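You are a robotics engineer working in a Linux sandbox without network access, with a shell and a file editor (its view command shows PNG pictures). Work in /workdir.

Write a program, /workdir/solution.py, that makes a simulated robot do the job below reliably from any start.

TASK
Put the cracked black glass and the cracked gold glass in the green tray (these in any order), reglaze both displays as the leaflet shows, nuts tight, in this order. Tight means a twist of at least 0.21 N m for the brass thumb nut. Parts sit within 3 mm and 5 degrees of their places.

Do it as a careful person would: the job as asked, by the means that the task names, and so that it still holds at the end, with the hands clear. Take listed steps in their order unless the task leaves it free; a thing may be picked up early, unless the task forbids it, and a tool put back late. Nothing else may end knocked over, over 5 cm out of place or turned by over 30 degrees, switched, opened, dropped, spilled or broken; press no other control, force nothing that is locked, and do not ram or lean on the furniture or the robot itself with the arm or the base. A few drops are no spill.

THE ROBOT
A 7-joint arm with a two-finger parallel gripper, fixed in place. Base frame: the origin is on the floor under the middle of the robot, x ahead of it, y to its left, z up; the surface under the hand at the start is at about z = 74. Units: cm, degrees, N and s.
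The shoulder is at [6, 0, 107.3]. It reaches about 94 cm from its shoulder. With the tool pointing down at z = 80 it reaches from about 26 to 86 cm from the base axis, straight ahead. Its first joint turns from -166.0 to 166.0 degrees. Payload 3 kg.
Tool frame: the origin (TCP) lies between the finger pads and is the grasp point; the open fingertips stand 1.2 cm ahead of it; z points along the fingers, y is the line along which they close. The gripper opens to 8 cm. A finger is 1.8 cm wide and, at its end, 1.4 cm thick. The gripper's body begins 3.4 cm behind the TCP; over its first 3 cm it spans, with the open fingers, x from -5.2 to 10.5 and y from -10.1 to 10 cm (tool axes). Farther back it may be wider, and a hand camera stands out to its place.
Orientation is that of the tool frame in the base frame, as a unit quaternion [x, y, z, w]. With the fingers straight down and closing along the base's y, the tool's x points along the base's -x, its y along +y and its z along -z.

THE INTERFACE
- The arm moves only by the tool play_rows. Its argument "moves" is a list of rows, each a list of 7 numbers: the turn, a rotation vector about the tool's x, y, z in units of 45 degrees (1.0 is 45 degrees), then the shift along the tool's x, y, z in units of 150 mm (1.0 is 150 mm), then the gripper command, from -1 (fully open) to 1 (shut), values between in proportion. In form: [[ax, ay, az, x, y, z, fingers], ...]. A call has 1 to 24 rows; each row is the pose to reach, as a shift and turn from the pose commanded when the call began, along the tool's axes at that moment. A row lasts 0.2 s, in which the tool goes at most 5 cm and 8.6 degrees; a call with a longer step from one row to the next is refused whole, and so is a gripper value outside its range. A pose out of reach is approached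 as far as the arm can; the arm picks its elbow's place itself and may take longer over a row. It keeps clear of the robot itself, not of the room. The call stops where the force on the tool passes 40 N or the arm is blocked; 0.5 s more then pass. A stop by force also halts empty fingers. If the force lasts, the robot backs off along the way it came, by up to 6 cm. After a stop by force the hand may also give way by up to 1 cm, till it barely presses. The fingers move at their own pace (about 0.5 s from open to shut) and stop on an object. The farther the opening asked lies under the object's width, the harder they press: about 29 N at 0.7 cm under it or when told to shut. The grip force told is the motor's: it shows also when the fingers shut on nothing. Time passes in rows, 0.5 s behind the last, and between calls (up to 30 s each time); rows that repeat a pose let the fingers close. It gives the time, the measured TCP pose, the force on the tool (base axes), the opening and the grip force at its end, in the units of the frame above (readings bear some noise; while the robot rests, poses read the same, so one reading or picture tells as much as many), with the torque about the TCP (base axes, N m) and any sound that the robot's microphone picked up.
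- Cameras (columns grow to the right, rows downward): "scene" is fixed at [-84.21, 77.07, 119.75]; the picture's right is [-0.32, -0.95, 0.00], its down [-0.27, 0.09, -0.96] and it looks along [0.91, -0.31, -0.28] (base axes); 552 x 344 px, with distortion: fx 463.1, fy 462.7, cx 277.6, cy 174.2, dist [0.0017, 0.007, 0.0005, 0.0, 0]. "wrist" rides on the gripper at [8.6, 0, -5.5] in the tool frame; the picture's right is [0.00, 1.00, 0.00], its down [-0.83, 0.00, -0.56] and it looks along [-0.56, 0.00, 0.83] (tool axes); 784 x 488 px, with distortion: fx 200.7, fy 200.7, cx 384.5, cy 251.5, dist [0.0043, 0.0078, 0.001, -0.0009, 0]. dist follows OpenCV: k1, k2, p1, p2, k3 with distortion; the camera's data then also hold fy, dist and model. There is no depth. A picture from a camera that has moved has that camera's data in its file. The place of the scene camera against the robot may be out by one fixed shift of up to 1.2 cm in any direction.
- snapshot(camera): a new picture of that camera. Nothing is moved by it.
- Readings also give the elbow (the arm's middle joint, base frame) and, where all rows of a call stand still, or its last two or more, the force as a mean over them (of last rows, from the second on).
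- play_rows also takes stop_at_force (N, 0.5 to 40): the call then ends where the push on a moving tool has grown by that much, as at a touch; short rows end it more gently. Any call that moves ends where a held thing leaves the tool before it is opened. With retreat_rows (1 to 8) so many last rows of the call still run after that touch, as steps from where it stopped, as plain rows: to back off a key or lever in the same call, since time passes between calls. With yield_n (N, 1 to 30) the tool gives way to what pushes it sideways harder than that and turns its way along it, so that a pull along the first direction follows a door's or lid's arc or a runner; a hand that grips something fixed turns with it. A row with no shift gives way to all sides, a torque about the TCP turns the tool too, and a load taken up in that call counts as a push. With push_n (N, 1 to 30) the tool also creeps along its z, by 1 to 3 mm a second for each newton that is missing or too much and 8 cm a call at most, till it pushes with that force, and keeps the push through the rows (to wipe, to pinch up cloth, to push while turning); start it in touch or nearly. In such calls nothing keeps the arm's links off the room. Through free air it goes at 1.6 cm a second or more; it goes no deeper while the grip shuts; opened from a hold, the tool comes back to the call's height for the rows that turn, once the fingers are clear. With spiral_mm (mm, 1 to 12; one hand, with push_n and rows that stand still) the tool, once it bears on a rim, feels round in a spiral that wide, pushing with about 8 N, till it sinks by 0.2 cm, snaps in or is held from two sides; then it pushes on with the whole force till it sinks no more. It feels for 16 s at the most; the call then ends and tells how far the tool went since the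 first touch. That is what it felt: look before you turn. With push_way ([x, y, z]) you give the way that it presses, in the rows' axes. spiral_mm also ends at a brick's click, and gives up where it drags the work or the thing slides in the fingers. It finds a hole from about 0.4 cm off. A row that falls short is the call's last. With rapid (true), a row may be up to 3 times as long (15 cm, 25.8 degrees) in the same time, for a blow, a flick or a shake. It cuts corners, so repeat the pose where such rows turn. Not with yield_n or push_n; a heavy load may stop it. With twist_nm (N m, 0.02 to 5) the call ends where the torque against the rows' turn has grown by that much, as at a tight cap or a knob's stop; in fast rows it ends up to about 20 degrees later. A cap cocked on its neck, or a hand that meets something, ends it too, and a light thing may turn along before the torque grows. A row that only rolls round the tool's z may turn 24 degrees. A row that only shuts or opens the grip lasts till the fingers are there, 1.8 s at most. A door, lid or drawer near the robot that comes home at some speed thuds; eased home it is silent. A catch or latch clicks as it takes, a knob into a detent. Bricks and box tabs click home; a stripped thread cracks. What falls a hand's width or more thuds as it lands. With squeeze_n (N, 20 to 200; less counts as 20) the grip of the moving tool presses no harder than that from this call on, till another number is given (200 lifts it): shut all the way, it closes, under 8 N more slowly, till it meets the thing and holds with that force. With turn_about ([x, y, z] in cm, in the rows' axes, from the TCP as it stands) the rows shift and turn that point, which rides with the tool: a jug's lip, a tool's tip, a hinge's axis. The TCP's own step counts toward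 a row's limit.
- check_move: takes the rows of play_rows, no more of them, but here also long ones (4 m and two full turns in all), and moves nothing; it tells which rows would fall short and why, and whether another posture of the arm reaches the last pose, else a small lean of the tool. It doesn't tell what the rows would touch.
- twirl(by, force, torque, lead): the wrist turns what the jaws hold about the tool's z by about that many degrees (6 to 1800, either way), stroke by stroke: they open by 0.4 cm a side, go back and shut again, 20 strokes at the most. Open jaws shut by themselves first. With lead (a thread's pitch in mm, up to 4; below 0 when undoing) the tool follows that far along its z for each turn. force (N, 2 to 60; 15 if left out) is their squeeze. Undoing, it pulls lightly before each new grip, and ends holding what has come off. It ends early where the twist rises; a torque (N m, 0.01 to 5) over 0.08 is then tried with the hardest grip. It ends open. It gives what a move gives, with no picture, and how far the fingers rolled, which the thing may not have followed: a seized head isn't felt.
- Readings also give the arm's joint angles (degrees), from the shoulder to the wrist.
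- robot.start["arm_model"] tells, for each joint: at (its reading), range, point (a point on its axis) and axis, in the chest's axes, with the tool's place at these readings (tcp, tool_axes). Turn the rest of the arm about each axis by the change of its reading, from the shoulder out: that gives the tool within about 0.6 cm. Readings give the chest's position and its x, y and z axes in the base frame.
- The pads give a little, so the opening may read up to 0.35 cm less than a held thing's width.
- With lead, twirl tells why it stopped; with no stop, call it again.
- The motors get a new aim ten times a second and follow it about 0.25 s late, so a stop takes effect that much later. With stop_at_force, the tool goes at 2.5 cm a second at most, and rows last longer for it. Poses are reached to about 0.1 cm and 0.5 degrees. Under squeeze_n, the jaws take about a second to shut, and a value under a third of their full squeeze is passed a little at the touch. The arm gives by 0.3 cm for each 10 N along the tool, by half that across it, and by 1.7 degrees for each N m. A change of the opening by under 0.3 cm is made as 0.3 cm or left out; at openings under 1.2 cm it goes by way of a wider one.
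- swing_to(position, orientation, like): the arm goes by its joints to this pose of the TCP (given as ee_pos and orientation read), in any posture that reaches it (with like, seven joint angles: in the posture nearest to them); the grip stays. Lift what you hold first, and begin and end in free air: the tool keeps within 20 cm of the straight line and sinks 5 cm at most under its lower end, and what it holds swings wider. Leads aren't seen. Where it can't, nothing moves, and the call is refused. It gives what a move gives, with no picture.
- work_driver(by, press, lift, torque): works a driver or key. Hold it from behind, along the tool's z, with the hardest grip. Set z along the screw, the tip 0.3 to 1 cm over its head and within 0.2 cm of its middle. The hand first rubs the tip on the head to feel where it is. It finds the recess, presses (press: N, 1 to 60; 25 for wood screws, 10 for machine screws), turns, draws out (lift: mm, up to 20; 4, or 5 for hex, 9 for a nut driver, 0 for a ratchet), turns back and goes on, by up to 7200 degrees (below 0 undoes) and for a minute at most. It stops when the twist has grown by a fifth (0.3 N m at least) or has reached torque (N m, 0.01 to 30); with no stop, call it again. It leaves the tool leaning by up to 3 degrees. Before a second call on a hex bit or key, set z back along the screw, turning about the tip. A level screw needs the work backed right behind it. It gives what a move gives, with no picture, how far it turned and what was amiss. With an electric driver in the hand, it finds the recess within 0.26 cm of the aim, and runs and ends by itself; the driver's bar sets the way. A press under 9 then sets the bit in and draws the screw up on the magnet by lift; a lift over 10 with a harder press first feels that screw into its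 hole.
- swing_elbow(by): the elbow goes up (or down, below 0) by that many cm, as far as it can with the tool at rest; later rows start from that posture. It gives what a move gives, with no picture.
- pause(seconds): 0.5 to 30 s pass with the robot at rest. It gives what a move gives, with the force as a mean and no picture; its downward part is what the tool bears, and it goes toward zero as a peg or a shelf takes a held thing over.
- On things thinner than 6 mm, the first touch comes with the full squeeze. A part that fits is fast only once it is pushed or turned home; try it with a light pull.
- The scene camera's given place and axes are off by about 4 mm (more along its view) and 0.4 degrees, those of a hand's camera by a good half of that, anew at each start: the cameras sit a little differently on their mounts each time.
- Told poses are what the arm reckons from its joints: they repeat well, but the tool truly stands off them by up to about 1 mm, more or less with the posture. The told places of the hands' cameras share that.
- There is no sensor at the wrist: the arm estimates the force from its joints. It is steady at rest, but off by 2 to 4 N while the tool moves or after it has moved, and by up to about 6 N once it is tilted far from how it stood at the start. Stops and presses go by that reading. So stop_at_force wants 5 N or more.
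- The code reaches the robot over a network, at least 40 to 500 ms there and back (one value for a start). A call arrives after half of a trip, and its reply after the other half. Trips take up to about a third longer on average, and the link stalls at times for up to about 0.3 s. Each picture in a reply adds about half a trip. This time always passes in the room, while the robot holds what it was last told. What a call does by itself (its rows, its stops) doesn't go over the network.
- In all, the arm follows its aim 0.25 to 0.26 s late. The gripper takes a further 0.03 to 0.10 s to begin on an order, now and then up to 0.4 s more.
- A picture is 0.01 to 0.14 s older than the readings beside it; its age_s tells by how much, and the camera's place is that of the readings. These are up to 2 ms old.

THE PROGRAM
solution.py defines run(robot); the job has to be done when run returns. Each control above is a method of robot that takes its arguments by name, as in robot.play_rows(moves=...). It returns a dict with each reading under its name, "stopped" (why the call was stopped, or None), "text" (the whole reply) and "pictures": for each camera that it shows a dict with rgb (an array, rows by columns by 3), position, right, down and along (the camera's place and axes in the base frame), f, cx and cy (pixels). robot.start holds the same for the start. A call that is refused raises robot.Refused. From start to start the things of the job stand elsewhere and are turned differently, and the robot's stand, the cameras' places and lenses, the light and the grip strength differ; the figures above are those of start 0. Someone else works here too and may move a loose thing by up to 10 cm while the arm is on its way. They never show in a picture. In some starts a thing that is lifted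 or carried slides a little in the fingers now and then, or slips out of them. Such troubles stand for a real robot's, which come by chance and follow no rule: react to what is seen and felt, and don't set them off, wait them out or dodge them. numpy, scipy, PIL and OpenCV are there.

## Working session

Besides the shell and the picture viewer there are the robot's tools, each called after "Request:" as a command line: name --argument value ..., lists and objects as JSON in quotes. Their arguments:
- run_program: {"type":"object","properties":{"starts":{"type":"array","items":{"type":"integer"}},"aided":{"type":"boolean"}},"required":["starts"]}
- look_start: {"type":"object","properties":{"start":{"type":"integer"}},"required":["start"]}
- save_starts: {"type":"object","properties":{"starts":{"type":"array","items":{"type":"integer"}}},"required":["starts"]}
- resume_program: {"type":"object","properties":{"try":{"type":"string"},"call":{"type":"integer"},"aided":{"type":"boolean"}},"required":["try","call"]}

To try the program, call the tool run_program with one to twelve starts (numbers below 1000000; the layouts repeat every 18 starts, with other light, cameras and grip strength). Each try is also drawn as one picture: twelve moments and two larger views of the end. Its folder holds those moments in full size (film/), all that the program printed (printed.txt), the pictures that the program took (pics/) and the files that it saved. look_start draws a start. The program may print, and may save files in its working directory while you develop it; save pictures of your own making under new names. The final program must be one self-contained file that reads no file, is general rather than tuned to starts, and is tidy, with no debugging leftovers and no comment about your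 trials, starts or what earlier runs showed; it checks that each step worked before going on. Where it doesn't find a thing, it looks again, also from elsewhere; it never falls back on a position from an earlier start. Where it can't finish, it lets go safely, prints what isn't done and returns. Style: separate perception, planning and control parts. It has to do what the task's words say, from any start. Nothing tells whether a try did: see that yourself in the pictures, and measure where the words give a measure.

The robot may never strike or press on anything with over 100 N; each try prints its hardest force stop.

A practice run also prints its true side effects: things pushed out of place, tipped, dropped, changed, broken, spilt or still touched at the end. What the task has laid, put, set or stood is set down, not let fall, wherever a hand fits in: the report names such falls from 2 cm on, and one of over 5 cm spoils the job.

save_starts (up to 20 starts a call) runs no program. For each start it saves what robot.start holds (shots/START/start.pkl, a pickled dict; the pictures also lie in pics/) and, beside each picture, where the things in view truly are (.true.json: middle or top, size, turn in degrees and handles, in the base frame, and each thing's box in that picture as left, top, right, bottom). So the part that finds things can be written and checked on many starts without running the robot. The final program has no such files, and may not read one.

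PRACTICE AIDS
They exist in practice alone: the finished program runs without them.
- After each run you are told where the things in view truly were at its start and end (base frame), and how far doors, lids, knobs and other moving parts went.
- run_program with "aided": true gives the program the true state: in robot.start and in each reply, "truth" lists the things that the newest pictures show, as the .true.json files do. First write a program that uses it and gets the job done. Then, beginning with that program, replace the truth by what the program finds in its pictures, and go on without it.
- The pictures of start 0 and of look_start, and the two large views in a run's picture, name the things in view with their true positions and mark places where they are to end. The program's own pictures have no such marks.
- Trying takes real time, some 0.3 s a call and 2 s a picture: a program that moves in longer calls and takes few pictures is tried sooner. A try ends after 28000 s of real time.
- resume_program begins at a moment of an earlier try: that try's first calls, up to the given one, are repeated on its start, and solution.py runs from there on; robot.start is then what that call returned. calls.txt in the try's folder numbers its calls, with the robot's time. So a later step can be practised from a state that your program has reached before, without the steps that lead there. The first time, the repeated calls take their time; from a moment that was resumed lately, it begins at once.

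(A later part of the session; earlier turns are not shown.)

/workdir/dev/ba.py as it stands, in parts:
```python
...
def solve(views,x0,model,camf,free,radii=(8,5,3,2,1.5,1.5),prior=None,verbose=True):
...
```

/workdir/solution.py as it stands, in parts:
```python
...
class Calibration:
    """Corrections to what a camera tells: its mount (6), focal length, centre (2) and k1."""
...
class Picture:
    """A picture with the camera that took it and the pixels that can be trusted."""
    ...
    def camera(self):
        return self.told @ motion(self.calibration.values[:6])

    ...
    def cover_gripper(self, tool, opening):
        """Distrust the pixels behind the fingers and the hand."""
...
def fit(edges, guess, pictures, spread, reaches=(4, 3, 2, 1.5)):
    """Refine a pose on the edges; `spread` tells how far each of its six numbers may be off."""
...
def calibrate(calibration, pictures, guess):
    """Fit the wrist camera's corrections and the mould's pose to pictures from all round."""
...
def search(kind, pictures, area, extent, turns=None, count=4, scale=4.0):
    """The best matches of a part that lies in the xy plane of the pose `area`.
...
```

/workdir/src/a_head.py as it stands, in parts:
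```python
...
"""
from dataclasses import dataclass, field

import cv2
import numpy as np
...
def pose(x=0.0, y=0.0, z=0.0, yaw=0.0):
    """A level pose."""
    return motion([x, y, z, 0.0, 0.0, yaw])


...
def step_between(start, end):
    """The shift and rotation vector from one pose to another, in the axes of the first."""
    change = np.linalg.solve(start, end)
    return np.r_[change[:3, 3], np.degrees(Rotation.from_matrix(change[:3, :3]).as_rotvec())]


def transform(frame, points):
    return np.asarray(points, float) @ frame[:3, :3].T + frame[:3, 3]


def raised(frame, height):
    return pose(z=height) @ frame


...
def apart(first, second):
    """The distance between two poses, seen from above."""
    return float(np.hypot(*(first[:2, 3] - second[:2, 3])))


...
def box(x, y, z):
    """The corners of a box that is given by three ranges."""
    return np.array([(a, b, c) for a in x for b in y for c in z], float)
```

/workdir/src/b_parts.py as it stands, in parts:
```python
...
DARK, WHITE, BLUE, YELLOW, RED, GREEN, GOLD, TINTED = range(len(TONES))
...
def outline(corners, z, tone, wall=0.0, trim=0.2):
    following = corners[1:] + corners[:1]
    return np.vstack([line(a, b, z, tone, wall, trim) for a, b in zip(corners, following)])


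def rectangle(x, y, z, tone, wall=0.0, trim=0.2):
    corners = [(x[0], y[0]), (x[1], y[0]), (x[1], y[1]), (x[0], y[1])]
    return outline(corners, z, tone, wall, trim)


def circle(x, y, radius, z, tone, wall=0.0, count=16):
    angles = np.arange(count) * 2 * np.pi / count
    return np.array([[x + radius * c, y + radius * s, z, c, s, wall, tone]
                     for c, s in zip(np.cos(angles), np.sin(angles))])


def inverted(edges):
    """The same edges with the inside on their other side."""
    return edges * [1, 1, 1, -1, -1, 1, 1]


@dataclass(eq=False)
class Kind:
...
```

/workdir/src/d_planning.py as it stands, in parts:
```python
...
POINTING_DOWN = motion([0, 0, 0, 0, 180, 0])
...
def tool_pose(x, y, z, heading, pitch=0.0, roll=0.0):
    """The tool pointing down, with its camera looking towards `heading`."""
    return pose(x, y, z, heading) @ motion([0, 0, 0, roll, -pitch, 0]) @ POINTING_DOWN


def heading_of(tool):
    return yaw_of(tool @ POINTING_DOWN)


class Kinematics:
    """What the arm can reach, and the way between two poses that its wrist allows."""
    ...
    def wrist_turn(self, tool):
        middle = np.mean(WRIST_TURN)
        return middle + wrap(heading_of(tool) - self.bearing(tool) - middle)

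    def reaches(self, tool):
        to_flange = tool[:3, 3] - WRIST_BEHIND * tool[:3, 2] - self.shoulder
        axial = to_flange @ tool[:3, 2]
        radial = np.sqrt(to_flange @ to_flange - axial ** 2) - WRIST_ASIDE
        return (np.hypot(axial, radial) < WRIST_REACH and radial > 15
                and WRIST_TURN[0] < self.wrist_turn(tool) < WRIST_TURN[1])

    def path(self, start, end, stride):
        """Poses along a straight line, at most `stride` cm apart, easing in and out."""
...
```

View /tmp/a.png

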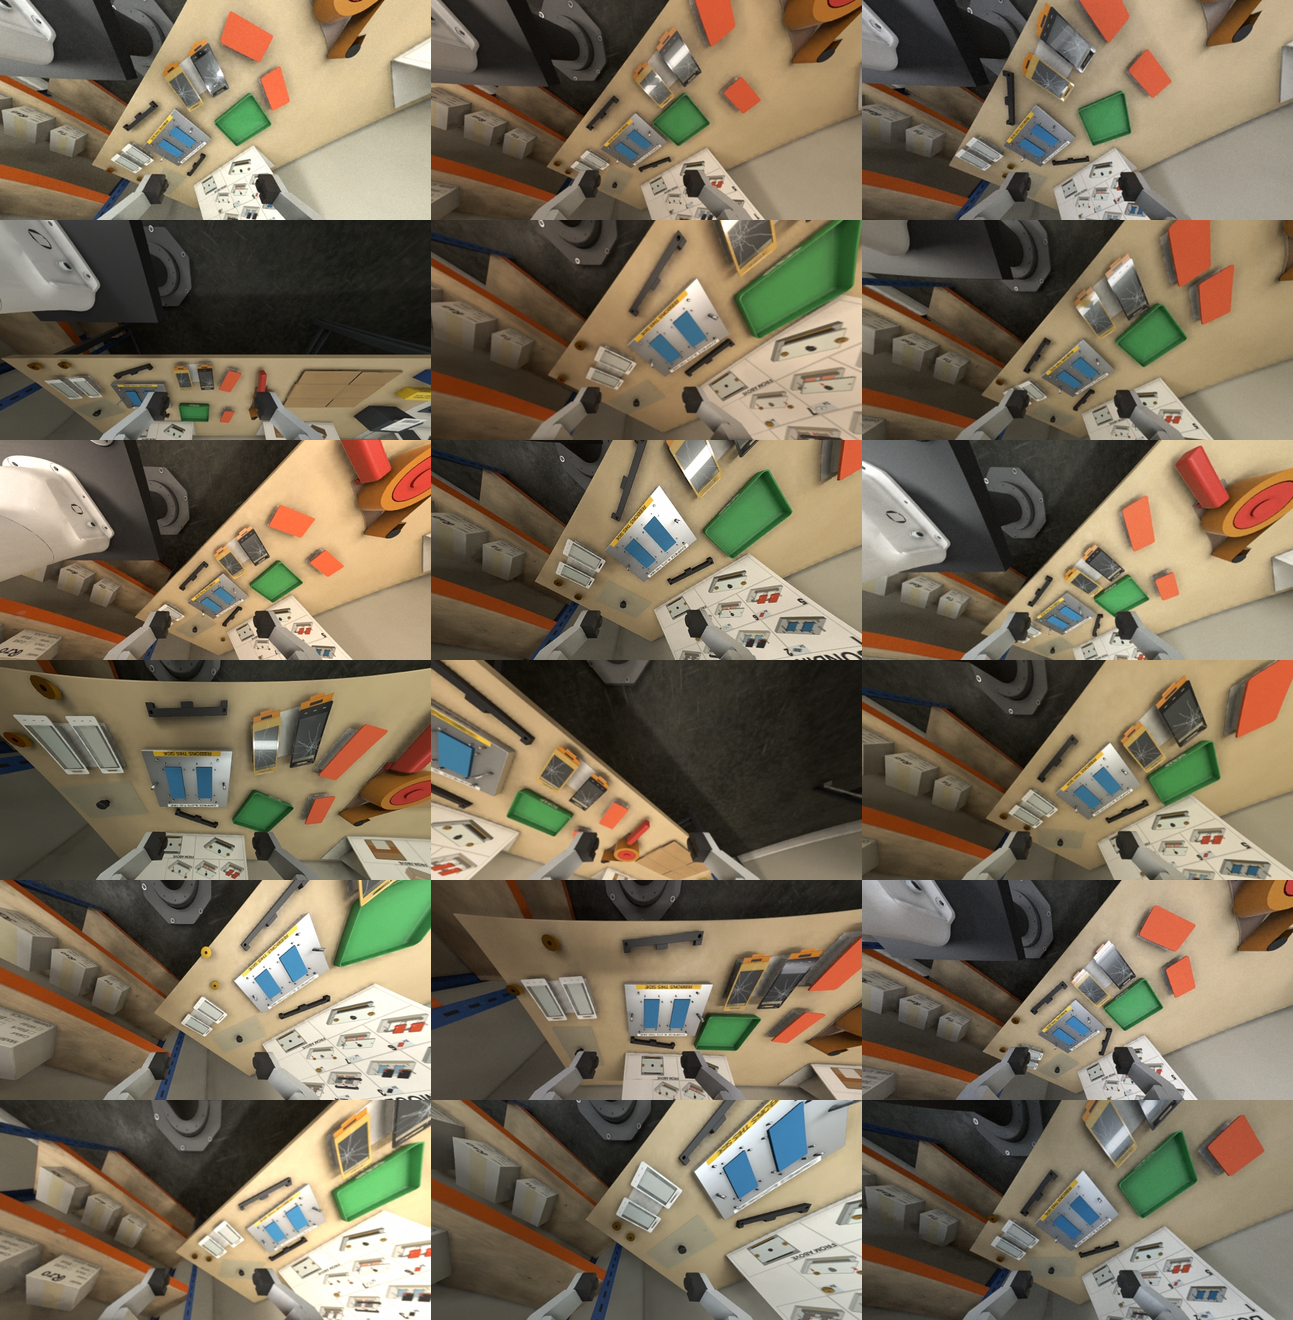

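```bash
cd /workdir && python3 - <<'EOF'
import re
p=open('src/b_parts.py').read()
p=p[:p.index('@dataclass(eq=False)')]
p+='''def spots(xs, ys, z, colour):
    """A grid of points that show a colour."""
    return np.array([(x, y, z, colour) for x in xs for y in ys], float)


def ring(radius, z, colour):
    return np.c_[circle(0, 0, radius, z, 0, count=8)[:, :3], np.full(8, colour)]


@dataclass
class Grip:
    span: float                   # the part's width between the fingers
    tips: float                   # height of the fingertips over its underside
    headings: tuple               # of the tool, against the part
    offsets: tuple = (0.0,)       # of the fingers from its middle, along the heading
    room: float = 0.7             # between each finger and the part, on the way down


@dataclass(eq=False)
class Kind:
    name: str
    size: tuple
    edges: np.ndarray
    spots: np.ndarray
    symmetry: float = 360.0       # the turn after which it looks the same
    height: float = 0.0           # of its underside over the bench, as supplied
    grip: Grip = None

    @property
    def corners(self):
        width, length, thickness = self.size
        return box((-width / 2, width / 2), (-length / 2, length / 2), (0, thickness))


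BASE_HEIGHT, BED_HEIGHT, REST_HEIGHT, STUD_HEIGHT = 2.0, 0.5, 2.5, 3.65
BED_X, BAR_Y, STUD_X = 4.2, 6.4, 9.8
ANY_HEADING = tuple(range(0, 360, 30))

BEDS = [rectangle((x - 2.2, x + 2.2), (-5, 5), BED_HEIGHT, BLUE, BED_HEIGHT, 0.3)
        for x in (-BED_X, BED_X)]
LABELS = np.vstack([rectangle((-8.5, 8.5), (-8.9, -7.7), 0, YELLOW),
                    rectangle((-8.5, 8.5), (7.7, 8.9), 0, WHITE)])
MOULD = Kind("bonding mould", (23, 18, 0.5), np.vstack([*BEDS, LABELS]),
             spots((-BED_X, BED_X), (-3, 0, 3), BED_HEIGHT, "azure" and 0), height=BASE_HEIGHT)

TRAY = Kind("green tray", (16, 15, 2.5), rectangle((-8, 8), (-7.5, 7.5), 2.5, GREEN, 2.5, 1.0), None, 180)


def glass_edges(frame_tone, window_tone):
    window = rectangle((-2.55, 2.55), (-4.5, 4.6), 0.2, window_tone)
    return np.vstack([rectangle((-2.9, 2.9), (-6.1, 6.1), 0.2, frame_tone, 0.2, 0.6),
                      inverted(window)])


def flat_grip(span, tips):
    return Grip(span, tips, (90, -90), (2.0, -2.0, -2.8, 2.8))


GOLD_GLASS = Kind("cracked gold glass", (5.8, 12.2, 0.2), glass_edges(GOLD, YELLOW), None,
                  height=REST_HEIGHT + 0.2, grip=flat_grip(5.8, -0.2))
BLACK_GLASS = Kind("cracked black glass", (5.8, 12.2, 0.2), glass_edges(DARK, DARK), None,
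                   height=REST_HEIGHT + 0.2, grip=flat_grip(5.8, -0.2))
NEW_GLASS = Kind("new white glass", (5.8, 12.2, 0.2), np.vstack([
    glass_edges(WHITE, WHITE), rectangle((-1.2, 1.2), (5.2, 5.55), 0.2, DARK, trim=0.15)]), None,
    height=REST_HEIGHT, grip=flat_grip(5.8, -0.25))
DISPLAY = Kind("bare display", (5.4, 11.2, 0.2), np.vstack([
    outline([(-2.7, -4.4), (2.7, -4.4), (2.7, 5.6), (-2.7, 5.6)], 0.2, DARK, 0.2)]), None,
    height=REST_HEIGHT, grip=flat_grip(5.4, -0.25))
PAD = Kind("orange press pad", (5.6, 11.8, 0.4),
           rectangle((-2.8, 2.8), (-5.9, 5.9), 0.4, RED, 0.4, 0.6), None, 180, REST_HEIGHT, flat_grip(5.6, -0.1))
BAR = Kind("black guide bar", (17, 2.4, 1.45), np.vstack([
    outline([(-8.5, -1.2), (8.5, -1.2), (8.5, 1.2), (7.2, 1.2), (7.2, .2), (1.2, .2), (1.2, 1.2),
             (-1.2, 1.2), (-1.2, .2), (-7.2, .2), (-7.2, 1.2), (-8.5, 1.2)], 1.45, DARK, 1.45)]), None,
    grip=Grip(2.4, 0.85, (0, 180)))
PLATE = Kind("clear press plate", (22, 13.2, 0.8), np.vstack([
    rectangle((-11, 11), (-6.6, 6.6), 0.8, TINTED, 0.8), circle(0, 0, 1.36, 3.35, DARK, 1.5, 32)]), None, 180,
    grip=Grip(2.7, 1.5, ANY_HEADING))
NUT = Kind("brass thumb nut", (3, 3, 1.45), np.vstack([
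    circle(0, 0, 1.47, 1.45, GOLD, 1.45, 28), circle(0, 0, 0.42, 1.45, DARK, count=12)]), None, 0,
    grip=Grip(2.9, 0.3, ANY_HEADING))
'''
open('src/b_parts.py','w').write(p)

p=open('src/d_planning.py').read()
p+='''

FINGERTIPS = 1.2                  # ahead of the TCP
LEANS = (0, 6, -6, 12, -12, 18, -18, 24, -24)


def posts(x, y, radius, height):
    """The top rims of four posts that stand mirrored about the mould's middle."""
    return np.vstack([circle(a * x, b * y, radius, height, 0, count=8)[:, :3]
                      for a in (-1, 1) for b in (-1, 1)])


MOULD_POSTS = np.vstack([posts(STUD_X, 0, 0.4, STUD_HEIGHT), posts(7.8, 6.8, 0.3, 1.15)]
                        + [posts(BED_X + dx, y, 0.2, 0.7)
                           for dx, y in ((-3, 4.2), (3, 4.2), (-1.9, 5.9), (1.9, 5.9))])


def clearance(tool, opening, obstacles):
    """How far the hand, coming down to this pose, stays from the nearest of some points."""
    x, y, z = transform(np.linalg.inv(tool), obstacles).T
    half = opening / 2
    pieces = [((-0.9, 0.9), (half, half + 1.4), FINGERTIPS),
              ((-1.1, 1.1), (half, half + 2.9), -0.8),
              ((-5.2, 10.5), (0.0, 10.1), -3.4)]
    gaps = [np.max([x0 - x, x - x1, y0 - abs(y), abs(y) - y1, z - lowest], axis=0)
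            for (x0, x1), (y0, y1), lowest in pieces]
    return float(np.min(gaps))


def plan_grasp(kind, part, goals, obstacles, kinematics):
    """The best way to hold a part for both picking and placing it.

    Returns the tool's pose in the part's frame and the goal that it suits, or None.
    """
    grip, options = kind.grip, []
    for heading, offset, lean, goal in product(grip.headings, grip.offsets, LEANS, goals):
        tips = grip.tips + 0.45 * abs(np.sin(np.radians(lean)))
        grasp = pose(yaw=heading) @ tool_pose(offset, 0, tips, 0, lean) @ pose(z=-FINGERTIPS)
        tools = [part @ grasp, goal @ grasp]
        if not all(kinematics.reaches(raised(tool, height)) for tool in tools for height in (0, 6)):
            continue
        room = min(clearance(tools[0], grip.span + 2 * grip.room, obstacles),
                   clearance(tools[1], grip.span + 0.6, obstacles))
        turn = sum(abs(kinematics.wrist_turn(tool) - 20) for tool in tools)
        cost = abs(lean) + turn / 60 + 2 * abs(offset) - 0.3 * offset + 60 * max(0.5 - room, 0)
        if room > 0.05:
            options.append((cost, grasp, goal))
    return min(options, key=lambda option: option[0])[1:] if options else None
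'''
open('src/d_planning.py','w').write(p)
p=open('src/a_head.py').read()
p=p.replace("from dataclasses import dataclass, field\n","from dataclasses import dataclass\nfrom itertools import product\n")
open('src/a_head.py','w').write(p)
EOF
cat > src/e_control.py <<'EOF'


# ============================================================================
# Control
# ============================================================================

class Arm:
    """Moves the tool to poses in the base frame and takes pictures with its camera."""
    WIDEST = 8.0

    def __init__(self, robot):
        self.robot = robot
        self.reading = robot.start
        self.kinematics = Kinematics(robot.start)
        self.calibration = Calibration()
        self.asked_opening = self.WIDEST

    @property
    def tool(self):
        result = np.eye(4)
        result[:3, :3] = Rotation.from_quat(self.reading["orientation"]).as_matrix()
        result[:3, 3] = self.reading["ee_pos"]
        return result

    @property
    def opening(self):
        return self.reading["grip_width"]

    def play(self, poses, **options):
        """Pass through poses; returns why the robot stopped early, or None."""
        fingers = 1 - 2 * self.asked_opening / self.WIDEST
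        origin = self.tool
        for first in range(0, len(poses), 24):
            batch = poses[first:first + 24]
            steps = [step_between(origin, p) for p in batch]
            rows = [[*map(float, s[3:] / 45), *map(float, s[:3] / 15), float(fingers)] for s in steps]
            self.reading = self.robot.play_rows(moves=rows, **options)
            if self.reading["stopped"]:
                return self.reading["stopped"]
            origin = batch[-1]
        return None

    def move(self, *targets, stride=4.5, **options):
        poses = [self.tool]
        for target in targets:
            poses += self.kinematics.path(poses[-1], target, stride)
        return self.play(poses[1:] + poses[-1:] * 2, **options)

    def settle(self, target):
        """Take out what is left of the way to a pose."""
        for _ in range(3):
            error = step_between(self.tool, target)
            if np.linalg.norm(error[:3]) < 0.02 and np.linalg.norm(error[3:]) < 0.15:
                break
            stopped = self.move(target, stride=1.0)
            if stopped:
                return stopped
        return None

    def set_opening(self, opening):
        self.asked_opening = float(np.clip(opening, 0, self.WIDEST))
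        return self.play([self.tool] * 3)

    def look(self):
        shot = self.robot.snapshot(camera="wrist")["pictures"]["wrist"]
        picture = Picture(shot, self.calibration)
        picture.cover_gripper(self.tool, self.opening)
        return picture
EOF
cat > dev/exp1.py <<'EOF'

import pickle
np.set_printoptions(precision=2,suppress=True,linewidth=170)
VIEWS=[(0,3,14,0,0,0),(-10,4,12,0,0,0),(-3,0,11,90,0,0),(-6,0,15,90,-22,0),(10,4,12,0,0,0),(3,0,11,-85,0,0),(0,7,14,0,-25,0),(-5,3,13,0,0,22),(5,3,13,0,0,-22)]
LOG=[]
class Dev:
    def __init__(s,robot):
        s.robot=robot; s.arm=Arm(robot); s.truth={}
        snap=robot.snapshot
    def look(s,label):
        a=s.arm; r=s.robot.snapshot(camera='wrist'); shot=r['pictures']['wrist']; s.tr=r.get('truth') or []
        p=Picture(shot,a.calibration); p.cover_gripper(a.tool,a.opening)
        LOG.append(dict(label=label,tool=a.tool,opening=a.opening,truth=s.tr,shot={k:v for k,v in shot.items() if k!='rgb'})); return p
    def true(s,kind,near=None):
        L=[pose(*t['centre'][:2],t['foot_top_z'][0],t['yaw']) for t in s.tr if t['name']==kind.name]
        return L if near is None else (min(L,key=lambda P:apart(P,near)) if L else None)
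    def say(s,tag,st=None):
        r=s.arm.reading; print(f'   {tag}: stop={st} w={r["grip_width"]} gf={r["gripper_force"]} F={r["wrist_force"]}')
    def transfer(s,kind,part,goals,lift=0.03,release=True):
        a=s.arm; M=s.M; print(kind.name,'at',np.linalg.solve(M,part)[:3,3])
        obs=transform(M,MOULD_POSTS)
        g,goal=plan_grasp(kind,part,goals,obs,a.kinematics); print('  grasp',step_between(POINTING_DOWN,g),heading_of(g))
        H=M[2,3]+STUD_HEIGHT+1.2+FINGERTIPS
        def at(T,z): return raised(T,z-T[2,3])
        a.asked_opening=min(8,kind.grip.span+2*kind.grip.room)
        a.move(at(a.tool,max(H,a.tool[2,3])),at(part@g,H+1))
        for h in (4,1.8):
            a.move(raised(part@g,h)); p=s.look(f'{kind.name} hover{h}')
            f=fit(kind.edges,part,[p],[.3,.3,.02,.05,.05,2]); print('  hover',h,step_between(part,f.pose),round(f.support,2),round(f.visible,2))
            part=f.pose
        a.settle(raised(part@g,1.8))
        st=a.move(part@g,stride=.4,stop_at_force=10); e=step_between(part@g,a.tool); a.settle(part@g); s.say(f'down {e} {step_between(part@g,a.tool)}',st)
        p=s.look(f'{kind.name} straddle'); f=fit(kind.edges,part,[p],[.3,.3,.1,.5,.5,2]); print('  straddle',step_between(part,f.pose),round(f.support,2),round(f.visible,2))
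        st=a.set_opening(kind.grip.span-.8); s.say('closed',st)
        hold=np.linalg.solve(a.tool,part)
        st=a.move(raised(a.tool,2),stride=1); s.say('lifted',st)
        def measure(tag,hold):
            p=s.look(f'{kind.name} {tag}'); f=fit(kind.edges,a.tool@hold,[p],[.3,.3,.2,2,2,2])
            t=s.true(kind,f.pose); print('  ',tag,step_between(a.tool@hold,f.pose),round(f.support,2),round(f.visible,2),'| vs truth',t is not None and step_between(t,f.pose)[[0,1,2,5]])
            return np.linalg.solve(a.tool,f.pose) if f.support>.5 else hold
        hold=measure('held',hold)
        T=goal@np.linalg.inv(hold)
        Hh=max(H+.6,T[2,3]+2)
        st=a.move(at(a.tool,Hh),at(T,Hh),stride=3); s.say('carried',st)
        for h in (2.0,1.0) if kind not in(BAR,) else (2.0,1.4):
            T=raised(goal,h)@np.linalg.inv(hold); a.move(T,stride=1); a.settle(T); hold=measure(f'over{h}',hold)
        T=raised(goal,h)@np.linalg.inv(hold); a.settle(T)
        T=raised(goal,lift)@np.linalg.inv(hold)
        st=a.move(T,stride=.15,stop_at_force=7); s.say(f'seat {step_between(T,a.tool)}',st)
        hold=measure('seated',hold); print('   off goal',step_between(goal,a.tool@hold))
        if not release: return
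        st=a.set_opening(kind.grip.span+.6); s.say('released',st)
        a.move(raised(a.tool,4),stride=1.5)
        p=s.look(f'{kind.name} after'); f=fit(kind.edges,goal,[p],[.3,.3,.2,2,2,2]); t=s.true(kind,f.pose)
        print('   after',step_between(goal,f.pose),round(f.support,2),round(f.visible,2),'| truth',t is not None and step_between(goal,t)[[0,1,2,5]])
def run(robot):
  try:
    d=Dev(robot); arm=d.arm
    sc=Picture(robot.start['pictures']['scene'],Calibration())
    M=search(MOULD,[sc],pose(30,0,76),(55,80),count=1,scale=2.0)[0][1]
    arm.move(raised(arm.tool,max(0,100-arm.tool[2,3])),M@tool_pose(0,3,22,90))
    p=d.look('first'); M=search(MOULD,[p],M,(10,10),count=1)[0][1]; M=fit(MOULD.edges,M,[p],[1,1,.2,.01,.01,3]).pose
    pics=[]
    for v in VIEWS:
        T=M@tool_pose(v[0],v[1],v[2],90+v[3],v[4],v[5])
        if not arm.kinematics.reaches(T): continue
        arm.move(T); pics.append(d.look('cal'))
    d.M=M=calibrate(arm.calibration,pics,M).pose; LOG.append((M,arm.calibration.values))
    known={}
    for x in (24,0,-28):
        arm.move(M@tool_pose(x,-8,26,90)); d.look('survey')
        for k in (TRAY,GOLD_GLASS,BLACK_GLASS,DISPLAY,NEW_GLASS,PAD,BAR,PLATE,NUT):
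            for P in d.true(k):
                if all(apart(P,Q)>1 for Q in known.setdefault(k,[])): known[k].append(P)
    tray=known[TRAY][0]
    d.transfer(GOLD_GLASS,known[GOLD_GLASS][0],[tray@pose(1.7,0,.4),tray@pose(1.7,0,.4,180)],.35)
    d.transfer(BLACK_GLASS,known[BLACK_GLASS][0],[tray@pose(-1.7,0,.4),tray@pose(-1.7,0,.4,180)],.55)
    for P,x in zip(known[DISPLAY],(4.2,-4.2)): d.transfer(DISPLAY,P,[M@pose(x,0,.5)])
    for P,G in zip(sorted(known[BAR],key=lambda P:np.linalg.solve(M,P)[1,3]),(pose(0,-6.4,0,0),pose(0,6.4,0,180))): d.transfer(BAR,P,[M@G])
    for P,x in zip(known[NEW_GLASS],(4.2,-4.2)): d.transfer(NEW_GLASS,P,[M@pose(x,0,.7)])
    for P,x in zip(known[PAD],(4.2,-4.2)): d.transfer(PAD,P,[M@pose(x,0,.9),M@pose(x,0,.9,180)],.2)
    d.transfer(PLATE,known[PLATE][0],[M@pose(0,0,1.45),M@pose(0,0,1.45,180)])
  finally:
    pickle.dump(LOG,open('log.pkl','wb'))
EOF
sed -i 's/for h in (2.0,1.0) if kind not in(BAR,) else (2.0,1.4):/for h in {BAR:(2.0,1.4),PLATE:(3.2,2.5)}.get(kind,(2.0,1.0)):/' dev/exp1.py
cat > build.sh <<'EOF'
#!/bin/bash
# usage: build.sh [extra dev files...]
cd /workdir; cat src/*.py "$@" > solution.py; python3 -m py_compile solution.py && wc -l solution.py
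EOF
chmod +x build.sh; ./build.sh dev/exp1.py
```

```text
663 solution.py
```

Request:
run_program --starts '[9]' --aided true

```text
start 9: the program crashed; ended at 44 s after 26 calls; force stops 0; side effects: none; picture: runs/008_start9/film.png
truly, at the start (base frame, cm): cracked black glass middle [40.0, 39.3, 76.8], turned -76.0 degrees; scrap top [64.1, 35.3, 74.4], turned -112.0 degrees; cracked gold glass middle [42.1, 30.3, 76.8], turned -76.0 degrees; bare display middle [38.4, 38.9, 76.6], turned -76.0 degrees; new white glass middle [42.2, -9.6, 76.6], turned -88.0 degrees; orange press pad middle [43.7, 50.8, 76.7], turned -105.0 degrees; black guide bar middle [67.2, 11.9, 74.7], turned -116.0 degrees; bare display middle [40.6, 30.0, 76.6], turned -76.0 degrees; new white glass middle [42.6, -18.8, 76.6], turned -88.0 degrees; orange press pad middle [61.6, 53.7, 76.7], turned -79.0 degrees; black guide bar middle [34.3, 12.1, 74.7], turned -88.0 degrees; clear press plate middle [59.2, -18.1, 75.7], turned 96.0 degrees; brass thumb nut middle [41.2, -27.7, 74.7], turned 131.0 degrees; brass thumb nut middle [32.2, -14.3, 74.7], turned 80.0 degrees; bonding mould middle [51.5, 11.1, 76.8], turned -90.0 degrees; display rest middle [39.5, 34.4, 75.2], turned -76.0 degrees
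truly, at the end (base frame, cm): cracked black glass middle [40.0, 39.3, 76.8], turned -76.0 degrees; scrap top [64.1, 35.3, 74.4], turned -112.0 degrees; cracked gold glass middle [42.1, 30.3, 76.8], turned -76.0 degrees; bare display middle [38.4, 38.9, 76.6], turned -76.0 degrees; new white glass middle [42.2, -9.6, 76.6], turned -88.0 degrees; orange press pad middle [43.7, 50.8, 76.7], turned -105.0 degrees; black guide bar middle [67.2, 11.9, 74.7], turned -116.0 degrees; bare display middle [40.6, 30.0, 76.6], turned -76.0 degrees; new white glass middle [42.6, -18.8, 76.6], turned -88.0 degrees; orange press pad middle [61.6, 53.7, 76.7], turned -79.0 degrees; black guide bar middle [34.3, 12.1, 74.7], turned -88.0 degrees; clear press plate middle [59.2, -18.1, 75.7], turned 96.0 degrees; brass thumb nut middle [41.2, -27.7, 74.7], turned 131.0 degrees; brass thumb nut middle [32.2, -14.3, 74.7], turned 80.0 degrees; display rest middle [39.5, 34.4, 75.2], turned -76.0 degrees; press pad rest middle [43.7, 50.8, 75.2], turned -105.0 degrees
Traceback (most recent call last):
  File "solution.py", line 654, in run
    tray=known[TRAY][0]
         ~~~~~^^^^^^
KeyError: Kind(name='green tray', size=(16, 15, 2.5), edges=array([[-7.  , -7.5 ,  2.5 , ..., -1.  ,  2.5 ,  5.  ],
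       [-6.69, -7.5 ,  2.5 , ..., -1.  ,  2.5 ,  5.  ],
       [-6.38, -7.5 ,  2.5 , ..., -1.  ,  2.5 ,  5.  ],
       ...,
       [-8.  , -5.88,  2.5 , ..., -0.  ,  2.5 ,  5.  ],
       [-8.  , -6.19,  2.5 , ..., -0.  ,  2.5 ,  5.  ],
       [-8.  , -6.5 ,  2.5 , ..., -0.  ,  2.5 ,  5.  ]], shape=(178, 7)), spots=None, symmetry=180, height=0.0, grip=None)
```

```bash
cd /workdir && python3 - <<'EOF'
p=open('dev/exp1.py').read()
p=p.replace("arm.move(M@tool_pose(x,-8,26,90)); d.look('survey')","arm.move(M@tool_pose(x,-8,26,90)); pics.append(d.look('survey'))")
p=p.replace("tray=known[TRAY][0]","tray=fit(TRAY.edges,search(TRAY,pics[-3:],M@pose(z=-2),(52,30))[0][1],pics[-3:],[.5,.5,.05,.1,.1,3]).pose")
open('dev/exp1.py','w').write(p)
EOF
./build.sh dev/exp1.py
```

```text
663 solution.py
```

Request:
run_program --starts '[9]' --aided true

```text
start 9: the program ran to its end; ended at 560 s after 413 calls; force stops 6, the hardest at 48 N; side effects: none; picture: runs/009_start9/film.png
truly, at the start (base frame, cm): cracked black glass middle [40.0, 39.3, 76.8], turned -76.0 degrees; scrap top [64.1, 35.3, 74.4], turned -112.0 degrees; cracked gold glass middle [42.1, 30.3, 76.8], turned -76.0 degrees; bare display middle [38.4, 38.9, 76.6], turned -76.0 degrees; new white glass middle [42.2, -9.6, 76.6], turned -88.0 degrees; orange press pad middle [43.7, 50.8, 76.7], turned -105.0 degrees; black guide bar middle [67.2, 11.9, 74.7], turned -116.0 degrees; bare display middle [40.6, 30.0, 76.6], turned -76.0 degrees; new white glass middle [42.6, -18.8, 76.6], turned -88.0 degrees; orange press pad middle [61.6, 53.7, 76.7], turned -79.0 degrees; black guide bar middle [34.3, 12.1, 74.7], turned -88.0 degrees; clear press plate middle [59.2,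 -18.1, 75.7], turned 96.0 degrees; brass thumb nut middle [41.2, -27.7, 74.7], turned 131.0 degrees; brass thumb nut middle [32.2, -14.3, 74.7], turned 80.0 degrees; bonding mould middle [51.5, 11.1, 76.8], turned -90.0 degrees; display rest middle [39.5, 34.4, 75.2], turned -76.0 degrees
truly, at the end (base frame, cm): cracked black glass middle [63.6, 33.6, 74.7], turned -113.0 degrees; scrap top [64.1, 35.4, 74.4], turned -112.0 degrees; cracked gold glass middle [65.0, 37.1, 74.5], turned -112.0 degrees; bare display middle [51.4, 6.8, 76.7], turned -90.0 degrees; new white glass middle [51.6, 7.4, 77.8], turned -90.0 degrees; orange press pad middle [51.8, 7.0, 78.1], turned -89.0 degrees; black guide bar middle [57.1, 11.7, 77.8], turned 90.0 degrees; bare display middle [51.6, 15.3, 76.7], turned -90.0 degrees; new white glass middle [51.5, 16.1, 77.8], turned -90.0 degrees; orange press pad middle [51.8, 15.4, 78.1], turned 91.0 degrees; black guide bar middle [44.2, 11.1, 77.2], turned -90.0 degrees; clear press plate middle [51.3, 11.1, 80.5], turned 90.0 degrees; brass thumb nut middle [41.2, -27.7, 74.7], turned 131.0 degrees; brass thumb nut middle [32.2, -14.3, 74.7], turned 80.0 degrees; bonding mould middle [51.5, 11.1, 76.8], turned -90.0 degrees; display rest middle [39.5, 34.4, 75.2], turned -76.0 degrees
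 [ 0.09  0.05 -0.02  0.09  0.24  0.24]: stop=None w=6.99 gf=0.1 F=[-1.4, -1.2, 2.3]
  straddle [-0.01  0.02  0.03 -0.08  0.01 -0.02] 1.0 1.0
   closed: stop=None w=5.47 gf=28.9 F=[-0.8, -0.5, 1.5]
   lifted: stop=None w=5.47 gf=28.8 F=[-1.2, 0.0, 0.3]
   held [ 0.04  0.01  0.02 -0.13 -0.42  0.27] 1.0 0.73 | vs truth [0.   0.06 0.05 0.06]
   carried: stop=None w=5.47 gf=28.5 F=[-0.8, 0.4, 1.0]
   over2.0 [-0.02 -0.04  0.02 -0.01 -0.04 -0.15] 1.0 0.73 | vs truth [ 0.03 -0.02 -0.05 -0.33]
   over1.0 [ 0.03 -0.04 -0.18 -5.27  0.41  0.02] 1.0 0.74 | vs truth [ 0.05 -0.02  0.55  0.1 ]
   seat [-0.15  0.11 -1.38 -1.09 -0.57  0.28]: stop=stopped in row 3: the force on the tool passed its limit at 40 N (the readings are from after the stop); the commanded pose is now the measured one w=5.51 gf=29.2 F=[-1.7, 0.0, 6.1]
   seated [-0.03 -0.02 -0.15 -4.46  0.31 -0.06] 1.0 0.75 | vs truth [ 0.03 -0.06  0.5  -0.47]
   off goal [ 0.11 -0.32  1.38 -5.03 -0.72 -0.49]
   released: stop=None w=6.19 gf=0.0 F=[-1.5, -0.9, 4.4]
   after [-0.06 -0.    0.19  0.69  0.03 -1.19] 0.37 1.0 | truth [ 0.08 -0.26  0.18  0.98]
clear press plate at [29.22  7.65 -2.02]
  grasp [-0.   0.  -2.7  0.   0.  90. ] -90.00000000000001
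  hover 4 [ 0.02 -0.11 -0.02  0.02 -0.    0.43] 0.61 0.88
  hover 1.8 [ 0.04 -0.01 -0.03  0.03 -0.    0.05] 0.71 0.87
   down [ 0.02  0.02  0.02 -0.02  0.29  0.3 ] [-0.01 -0.04  0.01  0.02 -0.28 -0.17]: stop=None w=4.1 gf=0.0 F=[-2.0, -0.4, 1.8]
  straddle [-0.04 -0.04  0.03  0.01  0.09 -0.03] 0.66 0.85
   closed: stop=None w=2.81 gf=31.9 F=[-2.2, -0.4, 2.5]
   lifted: stop=None w=2.81 gf=31.8 F=[-1.3, -1.2, -0.9]
   held [ 0.09 -0.05 -0.04  0.03 -0.11  0.  ] 0.63 0.8 | vs truth [ 0.16 -0.18 -0.1   0.49]
   carried: stop=None w=2.81 gf=31.9 F=[0.4, -2.0, -0.9]
   over3.2 [-0.16  0.01  0.09 -0.11  0.01 -0.23] 0.62 0.81 | vs truth [-0.06 -0.23 -0.   -0.05]
   over2.5 [-0.02  0.01  0.01  0.05 -0.23  0.06] 0.63 0.81 | vs truth [-0.03 -0.18  0.03  0.01]
   seat [-0.02 -0.1  -1.58 -0.23 -0.2   0.01]: stop=stopped in row 10: the force on the tool changed by as much as was asked; the commanded pose now lies on the row's line, as far along as the tool got w=2.81 gf=31.9 F=[-0.3, -1.0, 0.8]
   seated [ 0.08 -0.01 -0.   -0.57  0.18  0.07] 0.66 0.82 | vs truth [ 0.02 -0.17  0.08  0.08]
   off goal [ 0.   -0.03  1.61 -0.78 -0.05  0.06]
   released: stop=None w=3.31 gf=0.1 F=[-1.3, -1.1, 2.9]
   after [-0.12 -0.17  0.2  -1.32  0.19  0.16] 0.34 0.89 | truth [-0.02  0.24  0.73 -0.02]
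```

```bash
cd /workdir && cut -c1-220 runs/009_start9/printed.txt | head -130
```

```text
cracked gold glass at [-19.19  -9.44   0.68]
  grasp [ -0.   2.  -1.  -0.   0. -90.] 89.99999999999999
  hover 4 [-0.05  0.07  0.01  0.02 -0.   -0.38] 0.69 1.0
  hover 1.8 [-0.02  0.01  0.02  0.03  0.   -0.03] 0.66 1.0
   down [0.01 0.05 0.03 0.23 0.07 0.04] [ 0.01 -0.05  0.09  0.23  0.07  0.04]: stop=None w=7.18 gf=0.0 F=[-0.5, -0.7, 1.5]
  straddle [ 0.02 -0.01  0.    0.07  0.09 -0.06] 0.71 0.99
   closed: stop=None w=5.7 gf=28.5 F=[-0.3, -0.5, 1.6]
   lifted: stop=None w=5.7 gf=28.7 F=[-0.1, -0.9, -0.4]
   held [ 0.07  0.   -0.    0.66 -0.26 -0.21] 0.82 0.77 | vs truth [-0.04  0.05 -0.04 -0.62]
   carried: stop=None w=5.7 gf=28.9 F=[-0.8, -0.7, 1.6]
   over2.0 [-0.02  0.04 -0.04  0.34 -0.07  0.05] 0.65 0.77 | vs truth [ 0.01  0.04  0.06 -0.27]
   over1.0 [-0.   -0.04 -0.02  0.19  0.04 -0.11] 0.7 0.77 | vs truth [-0.11  0.03  0.07 -0.39]
   seat [-0.02  0.03 -0.12 -0.16 -0.01 -0.11]: stop=None w=5.7 gf=29.2 F=[-1.1, 0.7, 4.9]
   seated [ 0.01  0.03  0.01 -0.21  0.02  0.11] 0.69 0.77 | vs truth [ 0.01  0.03  0.03 -0.28]
   off goal [-0.01  0.05  0.48 -0.2   0.17  0.21]
   released: stop=None w=6.38 gf=0.0 F=[-0.5, 0.4, 5.2]
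   after [-0.02  0.04  0.17  0.85 -0.27  0.08] 0.61 1.0 | truth [-0.02  0.02  0.15  0.49]
cracked black glass at [-28.19 -11.54   0.68]
  grasp [ -0.   2.  -1.  -0.   0. -90.] 89.99999999999999
  hover 4 [-0.03 -0.03  0.    0.    0.   -0.33] 0.96 1.0
  hover 1.8 [ 0.    0.01  0.02  0.01  0.   -0.01] 0.87 1.0
   down [-0.04 -0.   -0.01 -0.09 -0.23 -0.35] [-0.03  0.03 -0.01  0.22  0.16  0.11]: stop=None w=7.18 gf=0.1 F=[0.3, -1.3, 2.1]
  straddle [ 0.01 -0.02  0.01  0.03 -0.03  0.  ] 0.93 1.0
   closed: stop=None w=5.7 gf=28.8 F=[0.4, -1.2, 1.9]
   lifted: stop=None w=5.7 gf=28.4 F=[0.3, -0.7, 1.1]
   held [-0.02 -0.01 -0.01  0.02  0.12  0.3 ] 0.7 0.78 | vs truth [-0.03  0.01 -0.02 -0.15]
   carried: stop=None w=5.7 gf=28.5 F=[-1.5, -0.1, 1.2]
   over2.0 [ 0.02 -0.02  0.   -0.57  0.22  0.13] 0.83 0.78 | vs truth [-0.07 -0.02 -0.07 -0.3 ]
   over1.0 [-0.03 -0.   -0.01 -0.02 -0.21 -0.19] 0.78 0.78 | vs truth [-0.08 -0.06  0.02  0.51]
   seat [-0.01  0.04 -0.03 -0.17 -0.15  0.11]: stop=None w=5.7 gf=28.5 F=[0.1, 0.1, 3.5]
   seated [-0.02  0.01  0.05  0.55 -0.17  0.02] 0.82 0.77 | vs truth [-0.09 -0.03  0.08  0.42]
   off goal [-0.06  0.02  0.62  0.7  -0.   -0.09]
   released: stop=None w=6.38 gf=0.3 F=[-0.1, 1.1, 4.2]
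   after [ 0.04  0.02  0.24  0.26  2.15 -0.07] 0.94 1.0 | truth [ 0.12  0.09  0.14 -0.51]
bare display at [-27.79 -13.14   0.48]
  grasp [ -0.     2.    -0.95  -0.     0.   -90.  ] 89.99999999999999
  hover 4 [-0.01  0.    0.01  0.01 -0.   -0.37] 0.99 1.0
  hover 1.8 [-0.02  0.01  0.02  0.01 -0.   -0.  ] 0.99 1.0
   down [ 0.04 -0.02  0.03 -0.14  0.24 -0.04] [ 0.04  0.06  0.07 -0.    0.03  0.3 ]: stop=None w=6.8 gf=0.1 F=[0.2, -0.5, 1.9]
  straddle [-0.    0.01 -0.02  0.    0.01  0.01] 1.0 1.0
   closed: stop=None w=5.28 gf=28.6 F=[0.0, -0.9, 1.9]
   lifted: stop=None w=5.28 gf=28.6 F=[-0.1, -0.5, 0.3]
   held [-0.08  0.    0.    0.02 -0.03  0.24] 1.0 0.72 | vs truth [-0.07  0.06  0.06 -0.14]
   carried: stop=None w=5.28 gf=28.3 F=[-1.0, 0.7, 1.5]
   over2.0 [ 0.01  0.   -0.03 -0.06 -0.2  -0.01] 0.78 0.72 | vs truth [ 0.02  0.02  0.05 -0.05]
   over1.0 [ 0.01 -0.02  0.    0.1   0.28  0.04] 0.87 0.7 | vs truth [-0.    0.03  0.09 -0.01]
   seat [-0.05  0.04 -0.22  0.18 -0.44  0.03]: stop=stopped in row 10: the force on the tool changed by as much as was asked; the commanded pose now lies on the row's line, as far along as the tool got w=5.28 gf=28.6 F=[
   seated [ 0.01  0.   -0.01  0.09  0.01 -0.01] 1.0 0.7 | vs truth [-0.05  0.    0.04 -0.02]
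   off goal [-0.03  0.06  0.22  0.53 -0.17 -0.03]
   released: stop=None w=6.0 gf=0.0 F=[0.2, 0.8, 1.9]
   after [-0.01 -0.    0.07  0.24 -0.18 -0.03] 0.95 1.0 | truth [ 0.02 -0.05  0.08 -0.02]
bare display at [-18.89 -10.94   0.48]
  grasp [ -0.     2.    -0.95  -0.     0.   -90.  ] 89.99999999999999
  hover 4 [ 0.01 -0.03  0.01  0.01 -0.   -0.36] 0.98 1.0
  hover 1.8 [-0.02 -0.01  0.    0.02 -0.   -0.01] 1.0 1.0
   down [ 0.    0.07 -0.08  0.01 -0.08 -0.15] [ 0.09  0.08 -0.06  0.01 -0.08 -0.15]: stop=None w=6.8 gf=0.0 F=[-1.1, -0.1, 2.7]
  straddle [-0.01  0.05  0.03  0.01 -0.03  0.01] 1.0 1.0
   closed: stop=None w=5.28 gf=28.9 F=[0.3, -0.6, 0.9]
   lifted: stop=None w=5.28 gf=29.0 F=[0.4, -0.1, -0.6]
   held [-0.09  0.03  0.    0.05  0.01  0.42] 0.91 0.73 | vs truth [-0.02  0.   -0.01  0.05]
   carried: stop=None w=5.28 gf=28.8 F=[-0.9, 0.1, 2.2]
   over2.0 [-0.   -0.   -0.01  0.17 -0.09 -0.1 ] 0.92 0.73 | vs truth [-0.01  0.06  0.05  0.16]
   over1.0 [ 0.    0.02  0.   -0.07  0.14 -0.01] 1.0 0.73 | vs truth [-0.03  0.02  0.1   0.15]
   seat [-0.04 -0.05 -0.08 -0.02 -0.06 -0.02]: stop=None w=5.28 gf=29.0 F=[0.3, -0.7, 3.8]
   seated [-0.03 -0.02 -0.01  0.04 -0.11  0.09] 0.98 0.73 | vs truth [-0.1   0.06  0.01  0.13]
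   off goal [ 0.01  0.02  0.09  0.1  -0.09  0.11]
   released: stop=None w=6.0 gf=0.2 F=[-0.1, -0.7, 2.6]
   after [ 0.03 -0.01  0.09  0.28 -0.06  0.06] 0.97 1.0 | truth [ 0.12 -0.04  0.08 -0.02]
black guide bar at [ -0.99 -17.24  -2.02]
  grasp [  -0.     -0.     -2.05   -0.     -0.   -180.  ] 180.0
  hover 4 [ 0.02  0.09 -0.01  0.   -0.01 -0.43] 0.4 1.0
  hover 1.8 [-0.02 -0.01 -0.01  0.   -0.   -0.01] 0.4 1.0
   down [ 0.05 -0.05 -0.03 -0.24 -0.1   0.1 ] [-0.01  0.06 -0.06 -0.    0.31  0.1 ]: stop=None w=3.8 gf=0.2 F=[-0.5, -0.3, 1.4]
  straddle [ 0.01  0.   -0.01  0.01  0.1   0.06] 0.4 1.0
   closed: stop=None w=2.32 gf=28.7 F=[-0.4, -0.2, 1.8]
   lifted: stop=None w=2.32 gf=28.8 F=[-0.2, -0.4, -0.2]
   held [-0.01 -0.07 -0.01  0.13  0.18 -0.07] 0.32 0.8 | vs truth [-0.03  0.01  0.03 -0.51]
   carried: stop=None w=2.32 gf=28.8 F=[-0.6, 0.1, 1.0]
   over2.0 [-0.01 -0.05  0.01  0.25  0.23  0.02] 0.34 0.8 | vs truth [-0.04  0.02 -0.   -0.2 ]
   over1.4 [-0.02 -0.02 -0.2   0.36  1.35  0.16] 0.34 0.81 | vs truth [-0.01  0.11 -0.17  0.59]
   seat [-0.02  0.03 -1.14  0.08 -0.07  0.08]: stop=stopped in row 6: the force on the tool changed by as much as was asked; the commanded pose now lies on the row's line, as far along as the tool got w=2.32 gf=28.9 F=[-
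   seated [ 0.01 -0.01 -0.18 -0.    1.13  0.09] 0.37 0.8 | vs truth [-0.03  0.11 -0.19  0.03]
   off goal [-0.03 -0.03  1.17  0.08  0.07 -0.08]
   released: stop=None w=3.0 gf=0.0 F=[0.4, -0.8, 1.2]
   after [ 0.01  0.    0.06 -0.04  0.43  0.64] 0.19 1.0 | truth [ 0.01 -0.14  0.78 -1.02]
black guide bar at [-0.78 15.66 -2.02]
  grasp [  -0.     -0.     -2.05   -0.     -0.   -180.  ] 180.0
  hover 4 [-0.04  0.08 -0.    0.    0.   -0.04] 0.38 1.0
  hover 1.8 [-0.   -0.01 -0.01  0.    0.    0.02] 0.36 1.0
   down [-0.01 -0.03 -0.05 -0.1  -0.06 -0.04] [-0.02 -0.02  0.08  0.1   0.06  0.22]: stop=None w=3.84 gf=0.1 F=[0.0, -0.4, 1.3]
  straddle [ 0.04 -0.02 -0.02  0.01  0.13  0.01] 0.39 1.0
   closed: stop=None w=2.32 gf=28.8 F=[0.0, -1.2, 2.7]
   lifted: stop=None w=2.32 gf=28.5 F=[-0.1, 0.2, -0.4]
   held [ 0.02  0.05 -0.   -0.17  0.13 -0.35] 0.29 0.8 | vs truth [-0.06  0.08  0.01 -0.37]
   carried: stop=None w=2.32 gf=28.4 F=[0.7, 0.1, 0.3]
   over2.0 [ 0.04  0.01  0.01 -0.19  0.26 -0.21] 0.33 0.8 | vs truth [ 0.11 -0.06 -0.01 -0.15]
   over1.4 [ 0.04 -0.   -0.1  -0.17  0.83 -0.18] 0.33 0.8 | vs truth [ 0.   -0.04 -0.05  0.2 ]
   seat [-0.05  0.05 -1.13 -0.02  0.02 -0.28]: stop=stopped in row 6: the force on the tool changed by as much as was asked; the commanded pose now lies on the row's line, as far along as the tool got w=2.32 gf=28.3 F=[-
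   seated [ 0.04 -0.03  0.   -0.04  0.16 -0.26] 0.35 0.8 | vs truth [ 0.1  -0.02 -0.02  0.04]
   off goal [-0.05 -0.05  1.16 -0.02 -0.02  0.28]
   released: stop=None w=3.04 gf=0.1 F=[-0.7, -0.9, 1.7]
   after [-0.03 -0.03 -0.04  0.12  1.05 -0.45] 0.59 1.0 | truth [-0.12  0.14  0.78 -0.02]
new white glass at [20.71 -9.35  0.48]
  grasp [ -0.     2.    -0.95  -0.     0.   -90.  ] 89.99999999999999
  hover 4 [ 0.02 -0.01 -0.02  0.02  0.    0.46] 1.0 1.0
  hover 1.8 [-0.02 -0.01  0.    0.03  0.    0.01] 0.92 1.0
   down [0.01 0.03 0.02 0.12 0.04 0.41] [-0.01 -0.01 -0.09 -0.34  0.15  0.41]: stop=None w=7.18 gf=0.1 F=[0.0, 0.6, 1.0]
  straddle [ 0.   -0.02  0.02 -0.01 -0.08  0.  ] 0.9 1.0
   closed: stop=None w=5.7 gf=28.6 F=[-0.2, 0.4, 1.2]
   lifted: stop=None w=5.7 gf=28.8 F=[-0.6, -0.7, 1.2]
   held [ 0.02  0.02 -0.02  0.02 -0.03  0.05] 0.88 0.79 | vs truth [ 0.   -0.    0.01  0.52]
   carried: stop=None w=5.7 gf=28.6 F=[-1.3, -2.0, 1.0]
   over2.0 [-0.03 -0.03  0.   -0.03 -0.02 -0.05] 0.86 0.79 | vs truth [-0.05  0.03  0.03 -0.06]
   over1.0 [ 0.01  0.03  0.17  0.82  0.04 -0.43] 0.86 0.79 | vs truth [-0.07  0.02  0.12 -0.26]
   seat [-0.09  0.08 -1.12 -0.22 -0.74 -0.19]: stop=stopped in row 1: the force on the tool changed by as much as was asked; the commanded pose now lies on the row's line, as far along as the tool got w=5.7 gf=29.2 F=[-0
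   seated [ 0.    0.04  0.08  1.12 -0.18 -0.05] 0.34 0.78 | vs truth [ 0.01  0.1  -0.37  0.14]
   off goal [-0.07  0.12  1.13  0.74  0.23  0.18]
   released: stop=None w=6.38 gf=0.1 F=[-0.1, 0.5, 1.3]
   after [ 0.   -0.28  0.35 -0.94  0.04  0.03] 0.34 1.0 | truth [ 0.02  0.15  0.08 -0.02]
new white glass at [29.91 -8.95  0.48]
  grasp [ -0.     2.    -0.95  -0.     0.   -90.  ] 89.99999999999999
  hover 4 [ 0.   -0.02 -0.02  0.02  0.    0.47] 0.97 1.0
  hover 1.8 [-0.02 -0.01 -0.   -0.   -0.    0.02] 0.88 1.0
   down [ 0.04  0.03 -0.01 -0.22 -0.33 -0.03] [ 0.04  0.04 -0.01 -0.22 -0.33 -0.03]: stop=None w=7.18 gf=0.1 F=[-0.2, -0.2, 0.4]
  straddle [ 0.02  0.01  0.01  0.02 -0.04 -0.03] 0.86 1.0
   closed: stop=None w=5.7 gf=28.3 F=[-0.2, -0.1, 0.7]
   lifted: stop=None w=5.7 gf=29.0 F=[-0.9, 0.4, 1.1]
   held [-0.03 -0.03  0.01  0.02  0.03  0.18] 0.83 0.79 | vs truth [-0.04  0.04  0.02 -0.33]
   carried: stop=None w=5.7 gf=28.8 F=[-1.5, -0.1, 0.9]
   over2.0 [-0.03  0.03 -0.01  0.06  0.01 -0.03] 0.8 0.79 | vs truth [-0.08  0.05 -0.03  0.23]
```

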